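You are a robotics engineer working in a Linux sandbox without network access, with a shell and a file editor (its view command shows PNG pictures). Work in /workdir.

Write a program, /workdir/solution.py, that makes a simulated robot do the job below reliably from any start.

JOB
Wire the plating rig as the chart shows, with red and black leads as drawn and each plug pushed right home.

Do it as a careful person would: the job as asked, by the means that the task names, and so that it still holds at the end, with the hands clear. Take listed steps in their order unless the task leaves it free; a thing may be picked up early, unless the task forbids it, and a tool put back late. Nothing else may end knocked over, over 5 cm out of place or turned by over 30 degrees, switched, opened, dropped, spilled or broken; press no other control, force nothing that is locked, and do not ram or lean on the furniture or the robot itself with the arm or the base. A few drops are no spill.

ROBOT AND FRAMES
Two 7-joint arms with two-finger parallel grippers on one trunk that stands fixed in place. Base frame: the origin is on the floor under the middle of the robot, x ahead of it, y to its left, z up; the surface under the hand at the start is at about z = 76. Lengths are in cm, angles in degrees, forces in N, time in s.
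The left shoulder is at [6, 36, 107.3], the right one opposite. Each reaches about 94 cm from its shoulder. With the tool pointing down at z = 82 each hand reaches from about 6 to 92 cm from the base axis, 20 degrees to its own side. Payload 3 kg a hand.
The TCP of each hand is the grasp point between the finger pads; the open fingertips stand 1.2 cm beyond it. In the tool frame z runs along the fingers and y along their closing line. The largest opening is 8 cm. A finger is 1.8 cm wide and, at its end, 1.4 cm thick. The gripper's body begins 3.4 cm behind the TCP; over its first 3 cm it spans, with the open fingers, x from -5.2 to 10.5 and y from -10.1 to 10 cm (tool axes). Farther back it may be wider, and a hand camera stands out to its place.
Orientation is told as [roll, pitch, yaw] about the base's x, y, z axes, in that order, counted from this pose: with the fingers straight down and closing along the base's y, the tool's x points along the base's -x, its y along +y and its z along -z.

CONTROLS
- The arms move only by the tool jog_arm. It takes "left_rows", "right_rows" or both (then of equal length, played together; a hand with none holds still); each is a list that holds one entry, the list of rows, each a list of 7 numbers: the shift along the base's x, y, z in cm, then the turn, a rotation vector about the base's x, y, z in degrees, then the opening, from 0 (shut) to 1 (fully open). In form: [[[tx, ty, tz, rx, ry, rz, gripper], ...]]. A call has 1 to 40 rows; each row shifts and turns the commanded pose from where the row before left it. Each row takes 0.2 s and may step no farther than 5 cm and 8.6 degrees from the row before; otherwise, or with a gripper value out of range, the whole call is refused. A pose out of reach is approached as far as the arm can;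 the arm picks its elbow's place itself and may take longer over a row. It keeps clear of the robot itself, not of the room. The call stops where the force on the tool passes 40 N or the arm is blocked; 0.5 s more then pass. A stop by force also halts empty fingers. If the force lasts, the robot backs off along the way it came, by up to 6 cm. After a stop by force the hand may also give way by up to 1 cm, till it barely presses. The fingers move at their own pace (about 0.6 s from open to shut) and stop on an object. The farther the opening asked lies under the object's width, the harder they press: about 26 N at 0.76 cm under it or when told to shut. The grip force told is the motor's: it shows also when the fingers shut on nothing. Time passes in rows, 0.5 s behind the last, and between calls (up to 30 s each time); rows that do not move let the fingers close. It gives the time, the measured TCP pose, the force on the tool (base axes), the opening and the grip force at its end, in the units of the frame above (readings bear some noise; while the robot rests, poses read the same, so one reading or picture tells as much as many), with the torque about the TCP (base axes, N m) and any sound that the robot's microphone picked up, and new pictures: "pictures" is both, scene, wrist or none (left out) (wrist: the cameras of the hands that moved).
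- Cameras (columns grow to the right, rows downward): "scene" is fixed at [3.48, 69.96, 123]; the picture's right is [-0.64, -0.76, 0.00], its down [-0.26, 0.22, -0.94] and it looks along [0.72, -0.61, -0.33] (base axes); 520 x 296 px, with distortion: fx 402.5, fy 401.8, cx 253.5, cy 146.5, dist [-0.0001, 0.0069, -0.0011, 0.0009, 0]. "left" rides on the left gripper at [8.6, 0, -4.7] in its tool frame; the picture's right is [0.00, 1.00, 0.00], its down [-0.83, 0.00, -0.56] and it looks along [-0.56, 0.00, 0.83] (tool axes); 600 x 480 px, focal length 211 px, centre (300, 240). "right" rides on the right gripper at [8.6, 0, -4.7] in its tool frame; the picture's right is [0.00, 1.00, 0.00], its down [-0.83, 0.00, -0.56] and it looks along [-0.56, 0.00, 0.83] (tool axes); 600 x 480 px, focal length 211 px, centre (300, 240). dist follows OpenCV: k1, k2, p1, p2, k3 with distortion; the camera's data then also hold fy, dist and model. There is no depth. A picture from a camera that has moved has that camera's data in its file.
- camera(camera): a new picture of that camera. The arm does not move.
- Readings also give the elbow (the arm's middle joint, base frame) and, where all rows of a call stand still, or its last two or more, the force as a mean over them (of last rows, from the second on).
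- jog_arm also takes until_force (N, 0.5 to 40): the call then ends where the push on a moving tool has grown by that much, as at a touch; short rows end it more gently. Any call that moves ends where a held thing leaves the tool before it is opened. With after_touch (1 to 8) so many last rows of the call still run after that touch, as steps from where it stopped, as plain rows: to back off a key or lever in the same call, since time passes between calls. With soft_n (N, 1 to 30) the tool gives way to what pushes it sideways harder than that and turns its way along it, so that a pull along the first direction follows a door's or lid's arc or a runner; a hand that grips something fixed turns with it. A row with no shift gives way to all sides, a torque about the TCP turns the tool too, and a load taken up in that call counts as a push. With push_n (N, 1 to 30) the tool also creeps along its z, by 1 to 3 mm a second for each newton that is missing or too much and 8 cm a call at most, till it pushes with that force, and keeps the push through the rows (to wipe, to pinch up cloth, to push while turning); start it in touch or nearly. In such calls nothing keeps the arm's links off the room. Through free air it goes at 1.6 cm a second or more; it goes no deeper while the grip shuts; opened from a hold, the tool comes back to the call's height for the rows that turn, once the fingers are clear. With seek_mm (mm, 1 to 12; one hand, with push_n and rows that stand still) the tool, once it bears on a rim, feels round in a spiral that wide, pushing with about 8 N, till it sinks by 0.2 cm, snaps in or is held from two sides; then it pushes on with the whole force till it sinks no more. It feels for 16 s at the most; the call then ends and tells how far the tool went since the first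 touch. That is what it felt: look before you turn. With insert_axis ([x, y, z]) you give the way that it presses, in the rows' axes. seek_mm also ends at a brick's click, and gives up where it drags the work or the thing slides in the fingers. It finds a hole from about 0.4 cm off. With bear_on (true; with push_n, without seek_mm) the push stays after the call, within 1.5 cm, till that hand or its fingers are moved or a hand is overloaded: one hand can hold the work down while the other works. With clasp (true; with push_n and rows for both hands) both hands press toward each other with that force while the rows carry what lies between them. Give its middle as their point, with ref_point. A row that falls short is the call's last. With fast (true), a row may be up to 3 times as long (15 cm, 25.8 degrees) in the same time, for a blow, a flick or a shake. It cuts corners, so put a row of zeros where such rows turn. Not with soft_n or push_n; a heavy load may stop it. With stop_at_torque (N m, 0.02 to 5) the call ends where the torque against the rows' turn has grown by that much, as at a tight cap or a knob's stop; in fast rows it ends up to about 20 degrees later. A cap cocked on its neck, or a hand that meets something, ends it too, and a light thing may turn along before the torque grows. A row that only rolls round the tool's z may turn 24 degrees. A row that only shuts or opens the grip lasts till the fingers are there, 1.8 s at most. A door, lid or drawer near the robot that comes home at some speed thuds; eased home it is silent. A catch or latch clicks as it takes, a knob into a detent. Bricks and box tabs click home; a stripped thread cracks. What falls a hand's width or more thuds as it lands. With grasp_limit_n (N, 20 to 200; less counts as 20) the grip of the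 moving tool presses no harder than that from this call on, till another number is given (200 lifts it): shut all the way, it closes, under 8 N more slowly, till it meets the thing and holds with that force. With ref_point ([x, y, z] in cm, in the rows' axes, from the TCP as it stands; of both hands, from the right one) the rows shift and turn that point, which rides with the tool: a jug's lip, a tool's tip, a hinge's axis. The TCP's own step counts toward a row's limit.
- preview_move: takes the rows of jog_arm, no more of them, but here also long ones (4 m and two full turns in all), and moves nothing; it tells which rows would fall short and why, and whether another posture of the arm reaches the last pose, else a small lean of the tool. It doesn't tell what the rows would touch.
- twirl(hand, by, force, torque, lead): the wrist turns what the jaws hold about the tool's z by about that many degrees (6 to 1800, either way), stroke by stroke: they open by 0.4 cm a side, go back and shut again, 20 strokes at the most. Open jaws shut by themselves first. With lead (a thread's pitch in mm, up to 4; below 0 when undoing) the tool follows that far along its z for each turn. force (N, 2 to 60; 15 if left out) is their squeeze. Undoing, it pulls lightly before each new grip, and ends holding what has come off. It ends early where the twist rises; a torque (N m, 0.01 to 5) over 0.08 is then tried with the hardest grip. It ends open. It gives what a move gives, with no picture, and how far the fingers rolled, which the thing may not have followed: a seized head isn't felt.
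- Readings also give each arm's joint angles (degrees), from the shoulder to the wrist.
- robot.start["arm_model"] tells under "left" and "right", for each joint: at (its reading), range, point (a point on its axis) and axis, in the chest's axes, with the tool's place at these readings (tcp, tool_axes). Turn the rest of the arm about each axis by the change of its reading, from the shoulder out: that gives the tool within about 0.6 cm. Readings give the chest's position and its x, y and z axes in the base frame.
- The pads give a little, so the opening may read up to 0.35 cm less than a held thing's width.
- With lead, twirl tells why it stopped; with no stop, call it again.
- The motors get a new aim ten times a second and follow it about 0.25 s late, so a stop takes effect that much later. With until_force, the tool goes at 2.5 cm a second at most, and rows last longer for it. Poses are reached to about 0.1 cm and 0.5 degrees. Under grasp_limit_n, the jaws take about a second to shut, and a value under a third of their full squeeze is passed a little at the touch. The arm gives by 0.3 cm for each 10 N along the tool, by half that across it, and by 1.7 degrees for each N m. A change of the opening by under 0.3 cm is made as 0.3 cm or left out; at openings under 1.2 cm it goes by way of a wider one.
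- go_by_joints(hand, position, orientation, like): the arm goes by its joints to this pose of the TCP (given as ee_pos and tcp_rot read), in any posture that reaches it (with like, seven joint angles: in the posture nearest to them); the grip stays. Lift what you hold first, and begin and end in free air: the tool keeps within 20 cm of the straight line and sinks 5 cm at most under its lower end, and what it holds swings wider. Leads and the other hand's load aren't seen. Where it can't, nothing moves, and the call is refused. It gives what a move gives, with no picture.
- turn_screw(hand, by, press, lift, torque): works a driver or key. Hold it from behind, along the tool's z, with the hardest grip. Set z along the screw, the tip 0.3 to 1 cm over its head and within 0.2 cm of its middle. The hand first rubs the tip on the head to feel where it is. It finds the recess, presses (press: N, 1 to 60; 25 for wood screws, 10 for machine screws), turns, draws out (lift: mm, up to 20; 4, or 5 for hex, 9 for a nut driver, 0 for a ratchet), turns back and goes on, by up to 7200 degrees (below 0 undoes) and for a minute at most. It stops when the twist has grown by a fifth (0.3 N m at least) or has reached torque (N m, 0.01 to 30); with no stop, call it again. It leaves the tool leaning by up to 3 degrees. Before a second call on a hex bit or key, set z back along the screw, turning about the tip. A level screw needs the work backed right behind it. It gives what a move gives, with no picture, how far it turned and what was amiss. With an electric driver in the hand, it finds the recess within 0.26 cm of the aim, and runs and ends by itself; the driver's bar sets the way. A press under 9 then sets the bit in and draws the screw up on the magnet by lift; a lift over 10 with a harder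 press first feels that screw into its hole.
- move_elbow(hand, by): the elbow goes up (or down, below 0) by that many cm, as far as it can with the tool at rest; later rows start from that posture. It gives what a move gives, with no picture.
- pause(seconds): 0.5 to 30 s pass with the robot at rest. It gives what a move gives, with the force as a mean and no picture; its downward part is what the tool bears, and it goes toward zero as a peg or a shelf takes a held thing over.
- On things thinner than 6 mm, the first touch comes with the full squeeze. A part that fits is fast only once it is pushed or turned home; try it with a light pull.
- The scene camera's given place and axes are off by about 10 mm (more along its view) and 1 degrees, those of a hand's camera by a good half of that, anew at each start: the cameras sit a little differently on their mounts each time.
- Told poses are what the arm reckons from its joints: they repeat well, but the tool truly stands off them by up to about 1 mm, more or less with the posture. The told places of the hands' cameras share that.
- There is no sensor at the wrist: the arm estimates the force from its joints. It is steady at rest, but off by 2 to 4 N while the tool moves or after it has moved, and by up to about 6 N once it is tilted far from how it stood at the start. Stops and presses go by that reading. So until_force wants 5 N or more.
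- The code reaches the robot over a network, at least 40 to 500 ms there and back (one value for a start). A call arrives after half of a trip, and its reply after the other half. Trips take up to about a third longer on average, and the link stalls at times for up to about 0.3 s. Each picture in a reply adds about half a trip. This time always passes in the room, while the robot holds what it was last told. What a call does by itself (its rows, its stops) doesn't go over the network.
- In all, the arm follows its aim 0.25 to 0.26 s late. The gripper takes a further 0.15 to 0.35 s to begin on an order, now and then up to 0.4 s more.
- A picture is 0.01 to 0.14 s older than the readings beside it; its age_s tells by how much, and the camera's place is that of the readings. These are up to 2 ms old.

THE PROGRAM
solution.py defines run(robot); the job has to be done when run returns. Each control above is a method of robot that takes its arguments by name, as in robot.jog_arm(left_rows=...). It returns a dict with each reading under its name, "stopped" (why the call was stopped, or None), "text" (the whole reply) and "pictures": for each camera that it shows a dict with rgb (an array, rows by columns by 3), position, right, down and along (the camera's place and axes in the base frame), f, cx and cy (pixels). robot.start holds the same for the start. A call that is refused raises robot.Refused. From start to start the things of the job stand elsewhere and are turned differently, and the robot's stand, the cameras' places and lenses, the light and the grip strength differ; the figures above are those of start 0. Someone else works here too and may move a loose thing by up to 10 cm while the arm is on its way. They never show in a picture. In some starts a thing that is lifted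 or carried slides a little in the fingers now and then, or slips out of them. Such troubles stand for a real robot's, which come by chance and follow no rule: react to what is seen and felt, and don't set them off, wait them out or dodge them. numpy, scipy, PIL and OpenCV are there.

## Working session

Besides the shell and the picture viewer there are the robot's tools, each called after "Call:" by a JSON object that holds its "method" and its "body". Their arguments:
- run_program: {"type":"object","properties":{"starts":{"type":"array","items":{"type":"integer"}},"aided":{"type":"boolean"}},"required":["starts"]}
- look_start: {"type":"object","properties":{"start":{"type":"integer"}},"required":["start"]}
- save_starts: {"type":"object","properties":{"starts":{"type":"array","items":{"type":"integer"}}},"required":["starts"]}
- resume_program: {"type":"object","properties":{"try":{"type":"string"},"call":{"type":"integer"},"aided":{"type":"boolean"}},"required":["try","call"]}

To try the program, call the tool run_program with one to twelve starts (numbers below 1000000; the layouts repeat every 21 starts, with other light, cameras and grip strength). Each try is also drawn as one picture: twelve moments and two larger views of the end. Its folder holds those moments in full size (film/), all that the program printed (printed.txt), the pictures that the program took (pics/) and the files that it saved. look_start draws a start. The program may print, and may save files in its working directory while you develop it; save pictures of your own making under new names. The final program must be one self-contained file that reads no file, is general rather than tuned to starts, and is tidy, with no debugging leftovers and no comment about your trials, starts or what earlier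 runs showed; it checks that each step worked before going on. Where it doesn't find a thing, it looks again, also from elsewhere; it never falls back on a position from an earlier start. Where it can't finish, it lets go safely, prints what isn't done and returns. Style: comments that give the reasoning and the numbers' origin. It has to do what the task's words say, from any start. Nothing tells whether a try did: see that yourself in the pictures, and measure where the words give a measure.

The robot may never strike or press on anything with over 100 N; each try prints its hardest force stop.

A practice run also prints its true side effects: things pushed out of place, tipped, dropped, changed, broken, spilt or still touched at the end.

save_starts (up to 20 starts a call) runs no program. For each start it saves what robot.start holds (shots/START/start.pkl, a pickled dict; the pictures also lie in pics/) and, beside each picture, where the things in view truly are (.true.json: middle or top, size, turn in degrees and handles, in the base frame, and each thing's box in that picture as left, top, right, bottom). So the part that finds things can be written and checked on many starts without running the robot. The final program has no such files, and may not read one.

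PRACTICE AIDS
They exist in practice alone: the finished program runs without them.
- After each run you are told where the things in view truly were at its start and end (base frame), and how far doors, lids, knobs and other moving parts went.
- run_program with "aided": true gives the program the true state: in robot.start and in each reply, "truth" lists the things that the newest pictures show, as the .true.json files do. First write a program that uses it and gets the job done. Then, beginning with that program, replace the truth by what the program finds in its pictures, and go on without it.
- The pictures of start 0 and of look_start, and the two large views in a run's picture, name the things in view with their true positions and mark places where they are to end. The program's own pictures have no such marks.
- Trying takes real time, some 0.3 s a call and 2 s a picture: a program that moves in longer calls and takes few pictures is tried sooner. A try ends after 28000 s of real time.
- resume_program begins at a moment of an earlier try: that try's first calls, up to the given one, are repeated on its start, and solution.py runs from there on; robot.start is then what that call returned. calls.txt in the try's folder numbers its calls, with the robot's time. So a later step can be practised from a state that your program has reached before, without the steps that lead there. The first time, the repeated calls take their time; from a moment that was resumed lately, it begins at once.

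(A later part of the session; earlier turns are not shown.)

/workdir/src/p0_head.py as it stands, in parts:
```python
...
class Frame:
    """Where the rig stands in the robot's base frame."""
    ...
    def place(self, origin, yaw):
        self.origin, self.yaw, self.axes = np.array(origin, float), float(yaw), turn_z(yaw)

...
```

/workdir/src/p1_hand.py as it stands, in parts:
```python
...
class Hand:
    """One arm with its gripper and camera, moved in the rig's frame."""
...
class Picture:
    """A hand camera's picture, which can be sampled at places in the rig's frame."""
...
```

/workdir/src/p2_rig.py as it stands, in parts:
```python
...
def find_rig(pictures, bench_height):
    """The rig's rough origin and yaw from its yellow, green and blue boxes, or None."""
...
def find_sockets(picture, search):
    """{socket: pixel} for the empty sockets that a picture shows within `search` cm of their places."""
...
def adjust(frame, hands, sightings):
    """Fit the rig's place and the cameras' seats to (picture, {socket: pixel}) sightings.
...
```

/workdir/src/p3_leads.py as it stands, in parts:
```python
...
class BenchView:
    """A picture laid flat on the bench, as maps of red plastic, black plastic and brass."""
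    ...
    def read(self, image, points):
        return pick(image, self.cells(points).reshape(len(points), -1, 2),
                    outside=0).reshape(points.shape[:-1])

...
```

```bash
cd /workdir; cat src/p2_rig.py src/p3_leads.py
```

```text
# --------------------------------------------------------------------------------------------
# Finding the rig and calibrating the cameras on it

def find_rig(pictures, bench_height):
    """The rig's rough origin and yaw from its yellow, green and blue boxes, or None."""
    boxes = [OBSTACLES[1], OBSTACLES[4], OBSTACLES[5]]
    xs, ys, yaws = np.arange(45.0, 100.0), np.arange(-45.0, 45.0), np.arange(-30.0, 31.0, 2.0)
    origins = np.stack(np.meshgrid(xs, ys, [bench_height], indexing="ij"), -1).reshape(-1, 1, 3)
    scores = np.zeros((len(boxes), len(yaws), len(origins)))
    for picture in pictures:
        red, green, blue = np.moveaxis(cv2.GaussianBlur(picture.rgb, (0, 0), 1.5), -1, 0)
        tints = [np.minimum(red, green) - blue, green - np.maximum(red, blue),
                 np.minimum(blue - green, green - red)]
        for k, (tint, full, (_, right, left, _)) in enumerate(zip(tints, (0.5, 0.2, 0.22), boxes)):
            paint = np.clip(2 * tint / (picture.rgb.max(-1) + 12) / full - 1, 0, 1)
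            along = np.linspace(right + 1, left - 1, 5)
            # The colour must fill the box's front, and must not go on over the bench before it.
            front = [(0, y, z) for y in along for z in (1.3, 2.4, 5.2)]
            around = [(-0.5, y, 0) for y in along] + [(0, right - 1, 1), (0, left + 1, 1)]
            for j, yaw in enumerate(yaws):
                points = origins + np.array(front + around) @ turn_z(yaw).T
                found = pick(paint, picture.project_base(points), outside=0)
                score = found[:, :len(front)].mean(1) - found[:, len(front):].mean(1)
                scores[k, j] = np.maximum(scores[k, j], score)
    total = scores.mean(0)
    j, i = np.unravel_index(total.argmax(), total.shape)
    return (origins[i, 0], yaws[j]) if total[j, i] > 0.45 else None


def find_sockets(picture, search):
    """{socket: pixel} for the empty sockets that a picture shows within `search` cm of their places."""
    cell = 0.1
    half, slack = round(1.3 / cell), round(search / cell)
    steps = np.arange(-half - slack, half + slack + 1) * cell
    grid = np.stack(np.meshgrid([0.0], steps, steps, indexing="ij"), -1)[0]
    radius = np.linalg.norm(grid[slack:-slack, slack:-slack], axis=-1)
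    # The bright metal bush takes up the ring's inner third.
    ring = ((radius < RING_RADIUS) & (radius > 0.3)) + 0.4 * (radius <= 0.3)
    ring = cv2.GaussianBlur(ring.astype(np.float32), (0, 0), 1.2)
    matches = []
    for socket, colour in zip(SOCKETS, SOCKET_COLOURS):
        rgb, visible = picture.sample(socket + grid)
        image = redness(rgb) if colour == "red" else -rgb.mean(-1)
        match = cv2.matchTemplate(image, ring, cv2.TM_CCOEFF_NORMED)
        match[cv2.blur(np.float32(visible), ring.shape)[half:-half, half:-half] < 0.999] = 0
        matches.append(np.maximum(match, 0))
    # The rings must agree on their shift, which keeps any one from taking its neighbour's place.
    agreed = sum(cv2.dilate(match, np.ones((9, 9))) ** 4 + match ** 4 for match in matches)
    apart = np.indices(agreed.shape).T - np.unravel_index(agreed.argmax(), agreed.shape)
    near = np.linalg.norm(apart, axis=-1).T < 1.3 / cell
    found = {}
    for k, match in enumerate(matches):
        best = peak(match, near)
        if best is not None and match[near].max() > 0.78:
            found[k] = picture.project(SOCKETS[k] + [0, *(best - slack) * cell])
    return found


def adjust(frame, hands, sightings):
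    """Fit the rig's place and the cameras' seats to (picture, {socket: pixel}) sightings.

    Returns the median miss in pixels.  The priors are the told uncertainty of the mounts.
    """
    prior = np.tile([0.6] * 3 + [np.radians(0.6)] * 3 + [0.005], len(hands))

    def misses(values):
        frame.place(values[:3], values[3])
        for hand, mount in zip(hands, values[4:].reshape(-1, 7)):
            hand.mount = mount
        pixels = [picture.project(SOCKETS[list(found)]) - list(found.values())
                  for picture, found in sightings if found]
        return np.concatenate([np.concatenate(pixels).ravel(), values[4:] / prior])

    start = np.concatenate([frame.origin, [frame.yaw]] + [hand.mount for hand in hands])
    fit = least_squares(misses, start, loss="soft_l1", x_scale=np.r_[np.ones(4), prior])
    return np.median(np.abs(misses(fit.x)[:-len(prior)]))


# --------------------------------------------------------------------------------------------
# Seeing loose leads

class Plug:
    """A plug that lies on the bench: its colour, middle, and the way its pin points."""

    def __init__(self, colour, middle, yaw, score):
        self.colour, self.middle, self.yaw, self.score = colour, middle, wrap(yaw), score
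        self.cord = None        # points along its cord, 1 cm apart
        self.mate = None        # the loose plug at the cord's other end, if one was seen

    def at(self, along):
        return self.middle + along * heading(self.yaw)

    def __str__(self):
        return f"{self.colour} plug at ({self.middle[0]:.1f}, {self.middle[1]:.1f})"


def plug_probes(middle, yaws, eye):
    """Named groups of points in and around plugs' outlines as seen from `eye`, for each yaw."""
    axis = heading(yaws)[:, None]
    view = unit(middle - eye)
    side = unit(np.cross(axis, view))
    # Seen at a slant, the body's round end faces reach out along its axis by this much.
    bulge = PLUG_RADIUS * np.abs(axis @ view)[..., None] / np.sqrt(1 - (axis @ view) ** 2)[..., None]

    def points(alongs, asides, stretch=0.0):
        along, aside = (g.reshape(1, -1, 1) for g in np.meshgrid(alongs, asides))
        return middle + (along + stretch * bulge) * axis + aside * side

    inner, outer = (-0.42, 0.0, 0.42), 0.95
    return {"rear": points((-1.65, -1.2, -0.7), inner), "front": points((0.0, 0.55, 1.05), inner),
            "left": points(np.linspace(-1.6, 1.0, 6), (outer,)),
            "right": points(np.linspace(-1.6, 1.0, 6), (-outer,)),
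            "ahead": points((1.6, 2.0), (-0.5, 0.5), 0.65),
            "behind": points((-2.2, -2.6), (-0.62, 0.62), -0.3),
            "cord": points((-2.3, -2.8, -3.4, -4.0), (0.0,)),
            "pin": points((1.9, 2.2, 2.5), (0.0,), 0.3),
            "beyond": points((3.5, 4.0, 4.5), (0.0,))}


class BenchView:
    """A picture laid flat on the bench, as maps of red plastic, black plastic and brass."""

    HEIGHT = 0.4                # between a cord's axis and a plug's

    def __init__(self, picture, bounds, cell):
        self.eye, self.cell = picture.eye, cell
        (x0, x1), (y0, y1) = bounds
        self.corner = np.array([x0, y0])
        grid = np.stack(np.meshgrid(np.arange(x0, x1, cell), np.arange(y0, y1, cell),
                                    [self.HEIGHT], indexing="ij"), -1)[:, :, 0]
        rgb, visible = picture.sample(grid)
        rig = [(x, y, z) for x in (-0.4, 8.0) for y in (-30, 30) for z in (0.0, 10.2)]
        behind_rig = np.zeros(picture.rgb.shape[:2], np.float32)
        outline = np.clip(picture.project(np.array(rig)), -3e4, 3e4)
        cv2.fillConvexPoly(behind_rig, cv2.convexHull(np.int32(outline)), 1)
        hidden = (pick(behind_rig, picture.project(grid)) > 0) & (grid[..., 0] > -0.6)
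        self.visible = np.float32(visible & ~hidden & (grid[..., 0] > BENCH_EDGE))
        # The bare bench is grey, which takes out the camera's colour cast.
        bare = rgb[self.visible > 0]
        cast = np.median(bare / (bare.mean(-1, keepdims=True) + 1), 0) if len(bare) else 1.0
        rgb = self.rgb = cv2.GaussianBlur(np.float32(rgb / cast), (0, 0), 0.08 / cell)
        red = np.clip((redness(rgb) - 0.08) / 0.36, 0, 1)
        # Black is judged against the bench close by, so that broad shadows drop out.
        value = rgb.max(-1)
        disc = cv2.getStructuringElement(cv2.MORPH_ELLIPSE, (int(3.0 / cell) | 1,) * 2)
        bench = cv2.morphologyEx(cv2.GaussianBlur(value * self.visible, (0, 0), 0.2 / cell),
                                 cv2.MORPH_CLOSE, disc)
        black = np.clip((0.85 - value / (bench + 1)) / 0.38, 0, 1) * (1 - red)
        brass = np.clip((np.minimum(rgb[..., 0], rgb[..., 1]) - rgb[..., 2]) / (value + 12) / 0.2, 0, 1)
        self.maps = {"red": red * self.visible, "black": black * self.visible,
                     "brass": brass * self.visible}

    def cells(self, points):
        """The map's (column, row) at which places in space appear."""
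        flat = self.eye + (points - self.eye) * ((self.HEIGHT - self.eye[2])
                                                 / (points[..., 2:] - self.eye[2]))
        return ((flat[..., :2] - self.corner) / self.cell)[..., ::-1]

    def read(self, image, points):
        return pick(image, self.cells(points).reshape(len(points), -1, 2),
                    outside=0).reshape(points.shape[:-1])

    def fit_plug(self, colour, middle, yaws, reach, spacing):
        """The best-fitting plug within `reach` of a place."""
        steps = np.arange(-reach, reach + 1e-6, spacing)
        shifts = np.stack(np.meshgrid(steps, steps, [0.0]), -1).reshape(-1, 3)
        probes = plug_probes(middle, yaws, self.eye)

        def mean(name, image=self.maps[colour]):
            places = self.cells(probes[name])[None] + shifts[:, None, None, 1::-1] / self.cell
            return pick(image, places.reshape(len(shifts), -1, 2),
                        outside=0).reshape(places.shape[:-1]).mean(-1)

        rear, front, left, right = (mean(name) for name in ("rear", "front", "left", "right"))
        # A thick body with bare bench around it; cord behind and brass ahead tell its direction.
        score = (0.5 * np.minimum(rear, front) + 0.25 * (rear + front) - 0.2 * (left + right)
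                 - 0.3 * mean("ahead") - 0.2 * mean("behind") - 0.1 * mean("beyond")
                 + 0.15 * mean("cord") + 0.2 * mean("pin", self.maps["brass"]))
        i, j = np.unravel_index(score.argmax(), score.shape)
        return Plug(colour, middle + shifts[i], yaws[j], score[i, j])

    def refine(self, plug):
        return self.fit_plug(plug.colour, plug.middle, plug.yaw + np.arange(-12.0, 13.0, 2.0),
                             0.48, 0.06)

    def plugs(self):
        """Every loose plug in view."""
        found = []
        for colour in ("red", "black"):
            thick = cv2.GaussianBlur(self.maps[colour], (0, 0), 0.5 / self.cell)
            summits = thick == cv2.dilate(thick, np.ones((int(1.6 / self.cell) | 1,) * 2))
            for index in np.argwhere(summits & (thick > 0.5)):
                place = np.array([*(self.corner + index * self.cell), PLUG_RADIUS])
                plug = self.fit_plug(colour, place, np.arange(0.0, 360.0, 10.0), 1.5, 0.25)
                if plug.score > 0.4:
                    found.append(self.refine(plug))
        return distinct([plug for plug in found if plug.score > 0.55])


def distinct(plugs):
    """Keep the best fit of each plug that was found more than once."""
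    kept = []
    for plug in sorted(plugs, key=lambda plug: -plug.score):
        def same(other):
            apart = other.at(-0.3) - plug.at(-0.3)
            along = abs(apart @ heading(other.yaw))
            return along < 3.0 and apart @ apart - along ** 2 < 0.9 ** 2
        if not any(same(other) for other in kept):
            kept.append(plug)
    return kept
```

```bash
cd /workdir; cat dev/base.py dev/e3.py dev/mont.py dev/plugtest0.py dev/rigtest.py
```

```text
import numpy as np, cv2, pickle, time
from scipy.spatial.transform import Rotation as Rot
R0=np.diag([-1.,1,-1])
def Rof(rpy): return Rot.from_euler('xyz',rpy,degrees=True).as_matrix()@R0
class Bot:
    def __init__(s,robot):
        s.r=robot; s.last=dict(robot.start); s.log=[]; s.g={h:min(1,s.last[h+'_grip_width']/8) for h in('left','right')}
    def note(s,r):
        s.last.update({k:v for k,v in r.items()}); return r
    def pose(s,h): return np.array(s.last[h+'_ee_pos'],float),Rof(s.last[h+'_tcp_rot'])
    def rows(s,h,p,R,g=None,step=3.5,turn=7.):
        p0,Ra=s.pose(h)
        if g is not None: s.g[h]=g
        d=np.array(p,float)-p0; rv=Rot.from_matrix(R@Ra.T).as_rotvec(degrees=True)
        n=int(max(1,np.ceil(np.linalg.norm(d)/step),np.ceil(np.linalg.norm(rv)/turn)))
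        return [[*map(float,d/n),*map(float,rv/n),s.g[h]]]*n
    def go(s,h,p,rpy,g=None,step=3.5,turn=7.,pictures='none',**k):
        t=time.time()
        rows=s.rows(h,p,Rof(rpy),g,step,turn)
        r=s.note(s.r.jog_arm(**{h+'_rows':[rows]},pictures=pictures,**k))
        s.say(h,r,'go %s %s'%(np.round(p,2),rpy),t); return r
    def jog(s,h,rows,pictures='none',**k):
        t=time.time(); s.g[h]=rows[-1][6]
        r=s.note(s.r.jog_arm(**{h+'_rows':[rows]},pictures=pictures,**k))
        s.say(h,r,'jog %s'%k,t); return r
    def say(s,h,r,w,t):
        print(h,w,'->',r[h+'_ee_pos'],r[h+'_tcp_rot'],'F',r[h+'_force'],'w',r[h+'_grip_width'],r[h+'_grasp_force'],'q',r[h+'_joint angles'],'t',r['clock'],'stop',r['stopped'],'rt %.1f'%(time.time()-t))
    def snap(s,h,tag=''):
        r=s.r.camera(camera=h); p=dict(r['pictures'][h]); p['hand']=h; p['tag']=tag
        if h!='scene': p['tcp'],p['R']=s.pose(h); p['w']=s.last[h+'_grip_width']
        p['truth']=r.get('truth')
        s.log.append(p); return p
    def save(s): pickle.dump(s.log,open('log.pkl','wb'))
def run(robot):
    b=Bot(robot); h='right'
    b.say=lambda *a:None
    try:
        b.go('left',[60,45,105],[0,0,0])
        for a in (25,30,35,40):
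            b.go(h,[78,-36,81.5],[0,-a,0],g=0)
            r=b.jog(h,[[0,0,-.3,0,0,0,0]]*20,until_force=6); print('table',a,r['right_ee_pos'],r['right_tcp_rot'],r['right_moment'])
            b.jog(h,[[0,0,1.5,0,0,0,0]]*2)
        b.go(h,[70,-30,86],[0,0,0])
        for y,z,a in [(-11,80.5,0),(-8,80.5,0),(-6,80.5,0),(-4,80.5,0),(-2,80.5,0),(4,81.2,0),(4,81.7,0),(4,82.3,0),(4,78.5,0),(4,78.5,22),(4,78.5,28),(4,80.7,22),(-8,78.5,22),(-20,78.5,22)]:
            b.go(h,[72,y,z],[0,-a,0],g=0)
            r=b.jog(h,[[.3,0,0,0,0,0,0]]*22,until_force=6); print('face',y,z,a,r['right_ee_pos'],r['right_tcp_rot'],r['right_moment'])
            b.jog(h,[[-1.5,0,0,0,0,0,0]]*3)
    finally:
        b.save()
import sys, cv2, numpy as np
def mont(files, out, cols=2, scale=1.0, crop=None, rot=False):
    ims=[]
    for f in files:
        im=cv2.imread(f)
        if crop: im=im[crop[1]:crop[3],crop[0]:crop[2]]
        if rot: im=im[::-1,::-1]
        im=cv2.resize(im,None,fx=scale,fy=scale,interpolation=cv2.INTER_CUBIC)
        cv2.putText(im,f[-28:],(3,12),0,0.4,(0,255,255),1)
        ims.append(im)
    h=max(i.shape[0] for i in ims); w=max(i.shape[1] for i in ims)
    rows=(len(ims)+cols-1)//cols
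    M=np.zeros((rows*h,cols*w,3),np.uint8)
    for k,i in enumerate(ims):
        M[(k//cols)*h:(k//cols)*h+i.shape[0],(k%cols)*w:(k%cols)*w+i.shape[1]]=i
    cv2.imwrite(out,M)
def montp(pics,out,cols=3,scale=1.0,crop=None,rot=True):
    ims=[]
    for k,p in enumerate(pics):
        im=p['rgb'][...,::-1] if isinstance(p,dict) else p[...,::-1]
        if crop: im=im[crop[1]:crop[3],crop[0]:crop[2]]
        if rot: im=im[::-1,::-1]
        im=cv2.resize(np.ascontiguousarray(im),None,fx=scale,fy=scale,interpolation=cv2.INTER_CUBIC)
        cv2.putText(im,'%d %s'%(k,p.get('tag','') if isinstance(p,dict) else ''),(3,14),0,0.5,(0,255,255),1)
        ims.append(im)
    h=max(i.shape[0] for i in ims); w=max(i.shape[1] for i in ims)
    rows=(len(ims)+cols-1)//cols
    M=np.zeros((rows*h,cols*w,3),np.uint8)
    for k,i in enumerate(ims):
        M[(k//cols)*h:(k//cols)*h+i.shape[0],(k%cols)*w:(k%cols)*w+i.shape[1]]=i
    cv2.imwrite(out,M)
import pickle,time,json,sys
exec(''.join(open('src/%s.py'%n).read() for n in('p0_head','p1_hand','p2_rig','p3_leads')))
class R: pass
ims=[]
for i in list(range(23))+[42]:
    r=R(); r.start=pickle.load(open('shots/%d/start.pkl'%i,'rb'))
    F=Frame(); H=[Hand(r,s,F) for s in('left','right')]
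    P=[Picture(h,r.start['pictures'][h.side]) for h in H]
    F.place(*find_rig(P,76))
    for s in (4,2,1): adjust(F,H,[(p,find_sockets(p,s)) for p in P])
    T={}
    for c in ['scene','left','right']:
        for t in json.load(open('shots/%d/pics/000_%s.true.json'%(i,c)))['things']:
            if 'plug' in t['name']: T[tuple(t['centre'])]=t['name'].split()[0]
    for p in P:
        t=time.time(); v=BenchView(p,((-21,8),(-45,45)),.15); pl=v.plugs(); dt=time.time()-t
        good=[];bad=[];used=set()
        for q in pl:
            d={k:np.linalg.norm((F.from_base(np.array(k))-q.middle)[:2]) for k in T if T[k]==q.colour}; k=min(d,key=d.get)
            if d[k]<1.6: good.append(q.score); used.add(k)
            else: bad.append((q.colour,np.round(q.middle[:2],1).tolist(),round(float(q.score),2)))
        miss=[(T[k],k[:2]) for k in T if k not in used and abs(k[1]-p.tcp[1])<32]
        print(i,p.hand.side,len(good),'min %.2f'%min(good),'bad',bad,'miss',miss,'%.1f'%dt)
        if i in (0,5,10,12,13,17):
            a=np.clip(v.rgb*1.2,0,255).astype(np.uint8)[...,::-1].copy(); m=np.uint8(np.stack([v.maps['black'],v.maps['brass'],v.maps['red']],-1)*255)
            for q in pl:
                c=v.cells(np.array([q.at(-2.9),q.at(2.9)])); cv2.arrowedLine(a,tuple(np.int32(c[0])),tuple(np.int32(c[1])),(0,255,0),1)
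            ims.append(np.hstack([a[::-1,::-1],m[::-1,::-1]])[40:])
cv2.imwrite('dev/a.png',np.vstack(ims))
import pickle,time,json
exec(open('src/p0_head.py').read()+open('src/p1_hand.py').read()+open('src/p2_rig.py').read())
class R: pass
for i in list(range(23))+[42]:
    r=R(); r.start=pickle.load(open('shots/%d/start.pkl'%i,'rb'))
    F=Frame(); H=[Hand(r,s,F) for s in('left','right')]
    P=[Picture(h,r.start['pictures'][h.side]) for h in H]
    t=time.time(); o=find_rig(P,76); t1=time.time()-t
    if o is None: print(i,'none'); continue
    F.place(*o)
    n=[]
    for s in (4.,2.,1.):
        S=[(p,find_sockets(p,s)) for p in P]; m=adjust(F,H,S); n.append([len(f) for _,f in S])
    print(i,o,np.round(F.origin,2),round(F.yaw,2),n,round(m,2),'%.1f %.1f'%(t1,time.time()-t))
```

View /workdir/start0/pics/000_scene.png

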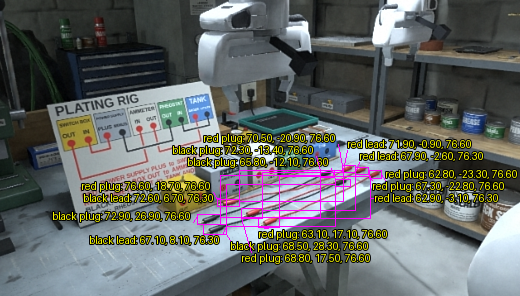

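```bash
cd /workdir; cat shots/0/pics/000_left.true.json | head -c 5000; ls runs/005_start0; cat dev/e2.py
```

```text
{"time_s": 0.0, "things": [{"name": "red lead", "centre": [62.9, -3.1, 76.3], "corners": [[62.8, -20.6, 76.6], [63.1, 14.4, 76.6], [63.1, 14.4, 76.6], [62.8, -20.6, 76.6]], "top_z": 76.6, "box": [53, 217, 222, 222]}, {"name": "red plug", "centre": [63.1, 17.1, 76.6], "size": [1.3, 1.3, 5.8], "yaw": 179.0, "tilt": 90, "foot_top_z": [75.9, 77.4], "box": [222, 218, 251, 224]}, {"name": "red plug", "centre": [62.8, -23.3, 76.6], "size": [1.3, 1.3, 5.8], "yaw": 0.0, "tilt": 90, "foot_top_z": [75.9, 77.4], "box": [25, 217, 54, 223]}, {"name": "black lead", "centre": [67.1, 8.1, 76.3], "corners": [[68.3, 25.6, 76.6], [68.3, 25.6, 76.6], [65.9, -9.4, 76.6], [65.9, -9.4, 76.6]], "top_z": 76.6, "box": [115, 232, 278, 242]}, {"name": "black plug", "centre": [68.5, 28.3, 76.6], "size": [1.3, 1.3, 5.8], "yaw": 168.0, "tilt": 90, "foot_top_z": [76.0, 77.3], "box": [278, 239, 305, 246]}, {"name": "black plug", "centre": [65.8, -12.1, 76.6], "size": [1.3, 1.3, 5.8], "yaw": 4.0, "tilt": 90, "foot_top_z": [76.0, 77.3], "box": [87, 229, 115, 236]}, {"name": "red lead", "centre": [67.9, -2.6, 76.3], "corners": [[68.7, 14.8, 76.6], [68.7, 14.8, 76.6], [67.3, -20.1, 76.6], [67.3, -20.1, 76.6]], "top_z": 76.6, "box": [68, 237, 229, 244]}, {"name": "red plug", "centre": [68.8, 17.5, 76.6], "size": [1.3, 1.3, 5.8], "yaw": 177.0, "tilt": 90, "foot_top_z": [75.9, 77.4], "box": [229, 240, 256, 247]}, {"name": "red plug", "centre": [67.3, -22.8, 76.6], "size": [1.3, 1.3, 5.8], "yaw": -2.0, "tilt": 90, "foot_top_z": [75.9, 77.4], "box": [42, 235, 70, 242]}, {"name": "black lead", "centre": [72.6, 6.7, 76.3], "corners": [[72.4, -10.8, 76.6], [72.8, 24.3, 76.6], [72.8, 24.3, 76.6], [72.4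, -10.8, 76.6]], "top_z": 76.6, "box": [123, 254, 274, 259]}, {"name": "black plug", "centre": [72.9, 26.9, 76.6], "size": [1.3, 1.3, 5.8], "yaw": -2.0, "tilt": 90, "foot_top_z": [75.9, 77.4], "box": [274, 255, 299, 261]}, {"name": "black plug", "centre": [72.3, -13.4, 76.6], "size": [1.3, 1.3, 5.8], "yaw": 178.0, "tilt": 90, "foot_top_z": [75.9, 77.4], "box": [97, 254, 123, 260]}, {"name": "red lead", "centre": [71.9, -0.9, 76.6], "corners": [[75.9, 16.0, 76.6], [75.9, 16.0, 76.6], [70.3, -18.2, 76.6], [70.3, -18.2, 76.6]], "top_z": 77.0, "box": [85, 247, 240, 269]}, {"name": "red plug", "centre": [76.6, 18.7, 76.6], "size": [1.3, 1.3, 5.8], "yaw": 165.0, "tilt": 90, "foot_top_z": [75.7, 77.6], "box": [240, 266, 265, 274]}, {"name": "red plug", "centre": [70.5, -20.9, 76.6], "size": [1.3, 1.3, 5.8], "yaw": 3.0, "tilt": 90, "foot_top_z": [75.7, 77.6], "box": [61, 247, 86, 253]}]}calls.txt
film
film.png
log.pkl
pics
printed.txt
solution.py
def near(r,name,p):
    T=[t for t in r['truth'] if t['name']==name]
    return min(T,key=lambda t:np.linalg.norm(np.array(t['centre'])-p))
def run(robot):
    b=Bot(robot); h='right'
    try:
        for a in (0,20,35):
            b.go(h,[70,-33,80.5],[0,-a,0],g=0)
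            r=b.jog(h,[[0,0,-.2,0,0,0,0]]*25,until_force=6); print(r['right_moment'])
            b.jog(h,[[0,0,1.5,0,0,0,0]]*2)
        b.go('left',[60,40,105],[0,0,0])
        b.go(h,[70,-10,86],[0,0,0])
        for a in (0,10,20):
            b.go(h,[72,3,80.5],[0,-a,0],g=0)
            r=b.jog(h,[[.2,0,0,0,0,0,0]]*35,until_force=6); print(r['right_moment'])
            b.jog(h,[[-1.5,0,0,0,0,0,0]]*3)
        b.go(h,[63,-20,88],[0,-20,-45],g=.45)
        a=np.radians(20); zt=Rof([0,-20,-90])[:,2]
        G=np.array([62.8,-23.3+.9,76.65]); T=G-zt*.9
        b.go(h,T+[0,0,6],[0,-20,-90]); b.snap(h,'above')
        b.go(h,T+[0,0,1.5],[0,-20,-90],step=1.5); b.go(h,T,[0,-20,-90],step=.5); b.snap(h,'down')
        r=b.jog(h,[[0]*7]*3); b.snap(h,'shut')
        p,R=b.pose(h); tip=R.T@(np.array([62.8,-23.3-2.9,76.65])-p); print('tip in tool',tip)
        r=b.go(h,T+[0,0,6],[0,-20,-90],step=1.5); b.snap(h,'lifted')
        Ri=Rof([0,-20,0]); S=np.array([79.0,-16.56,79.69])
        r=b.go(h,S-[6,0,-2]-Ri@tip,[0,-20,0])
        r=b.go(h,S-[1,0,0]-Ri@tip,[0,-20,0],step=1); r=b.go(h,S-[1,0,0]-Ri@tip,[0,-20,0]); q=b.snap(h,'pre')
        print(near(r,'red plug',S))
        b.go('left',[68,12,92],[0,0,-50]); b.snap('left','side'); b.snap('scene')
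        for k in range(14):
            r=b.jog(h,[[.1,0,0,0,0,0,0]]*2+[[0]*7]*2); print(near(r,'red plug',S),r['right_moment'],[l for l in r['text'].split('\n') if 'sound' in l or 'mean' in l])
            if r['right_force'][0]<-25: break
        b.snap(h,'in'); b.snap('left','side')
        b.jog(h,[[0,0,0,0,0,0,.35]]*3); b.snap(h,'open')
        r=b.jog(h,[[-.7,0,2,0,0,0,.35]]*4); b.snap(h,'up'); print(near(r,'red plug',S))
        b.go(h,[74,-16,92],[0,15,0],g=1); b.snap(h,'top')
    finally:
        b.save()
```

```bash
cd /workdir; cat > dev/lay.py <<'E'
import pickle,time,json,sys
exec(''.join(open('src/%s.py'%n).read() for n in('p0_head','p1_hand','p2_rig','p3_leads')))
class R: pass
ims=[]
for i in range(21):
    r=R(); r.start=pickle.load(open('shots/%d/start.pkl'%i,'rb'))
    F=Frame(); H=[Hand(r,s,F) for s in('left','right')]
    P=[Picture(h,r.start['pictures'][h.side]) for h in H]
    F.place(*find_rig(P,76))
    for s in (4,2,1): adjust(F,H,[(p,find_sockets(p,s)) for p in P])
    V=[BenchView(p,((-21,3),(-39,39)),.125) for p in P]
    n=V[0].rgb.shape[1]//2
    a=np.hstack([V[1].rgb[:,:n]*110/np.median(V[1].rgb[:,:n]),V[0].rgb[:,n:]*110/np.median(V[0].rgb[:,n:])])
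    a=np.ascontiguousarray(np.clip(a*1.3,0,255).astype(np.uint8)[::-1,::-1,::-1])
    cv2.putText(a,'%d y0=%.0f'%(i,F.origin[1]),(3,14),0,.5,(0,255,255),1)
    cv2.line(a,(0,int(13.7*8)),(20,int(13.7*8)),(0,255,0),1)
    ims.append(a)
cv2.imwrite('dev/a.png',np.vstack([np.hstack(ims[k:k+3]) for k in range(0,21,3)]))
E
python3 dev/lay.py
```

```text
(no output)
```

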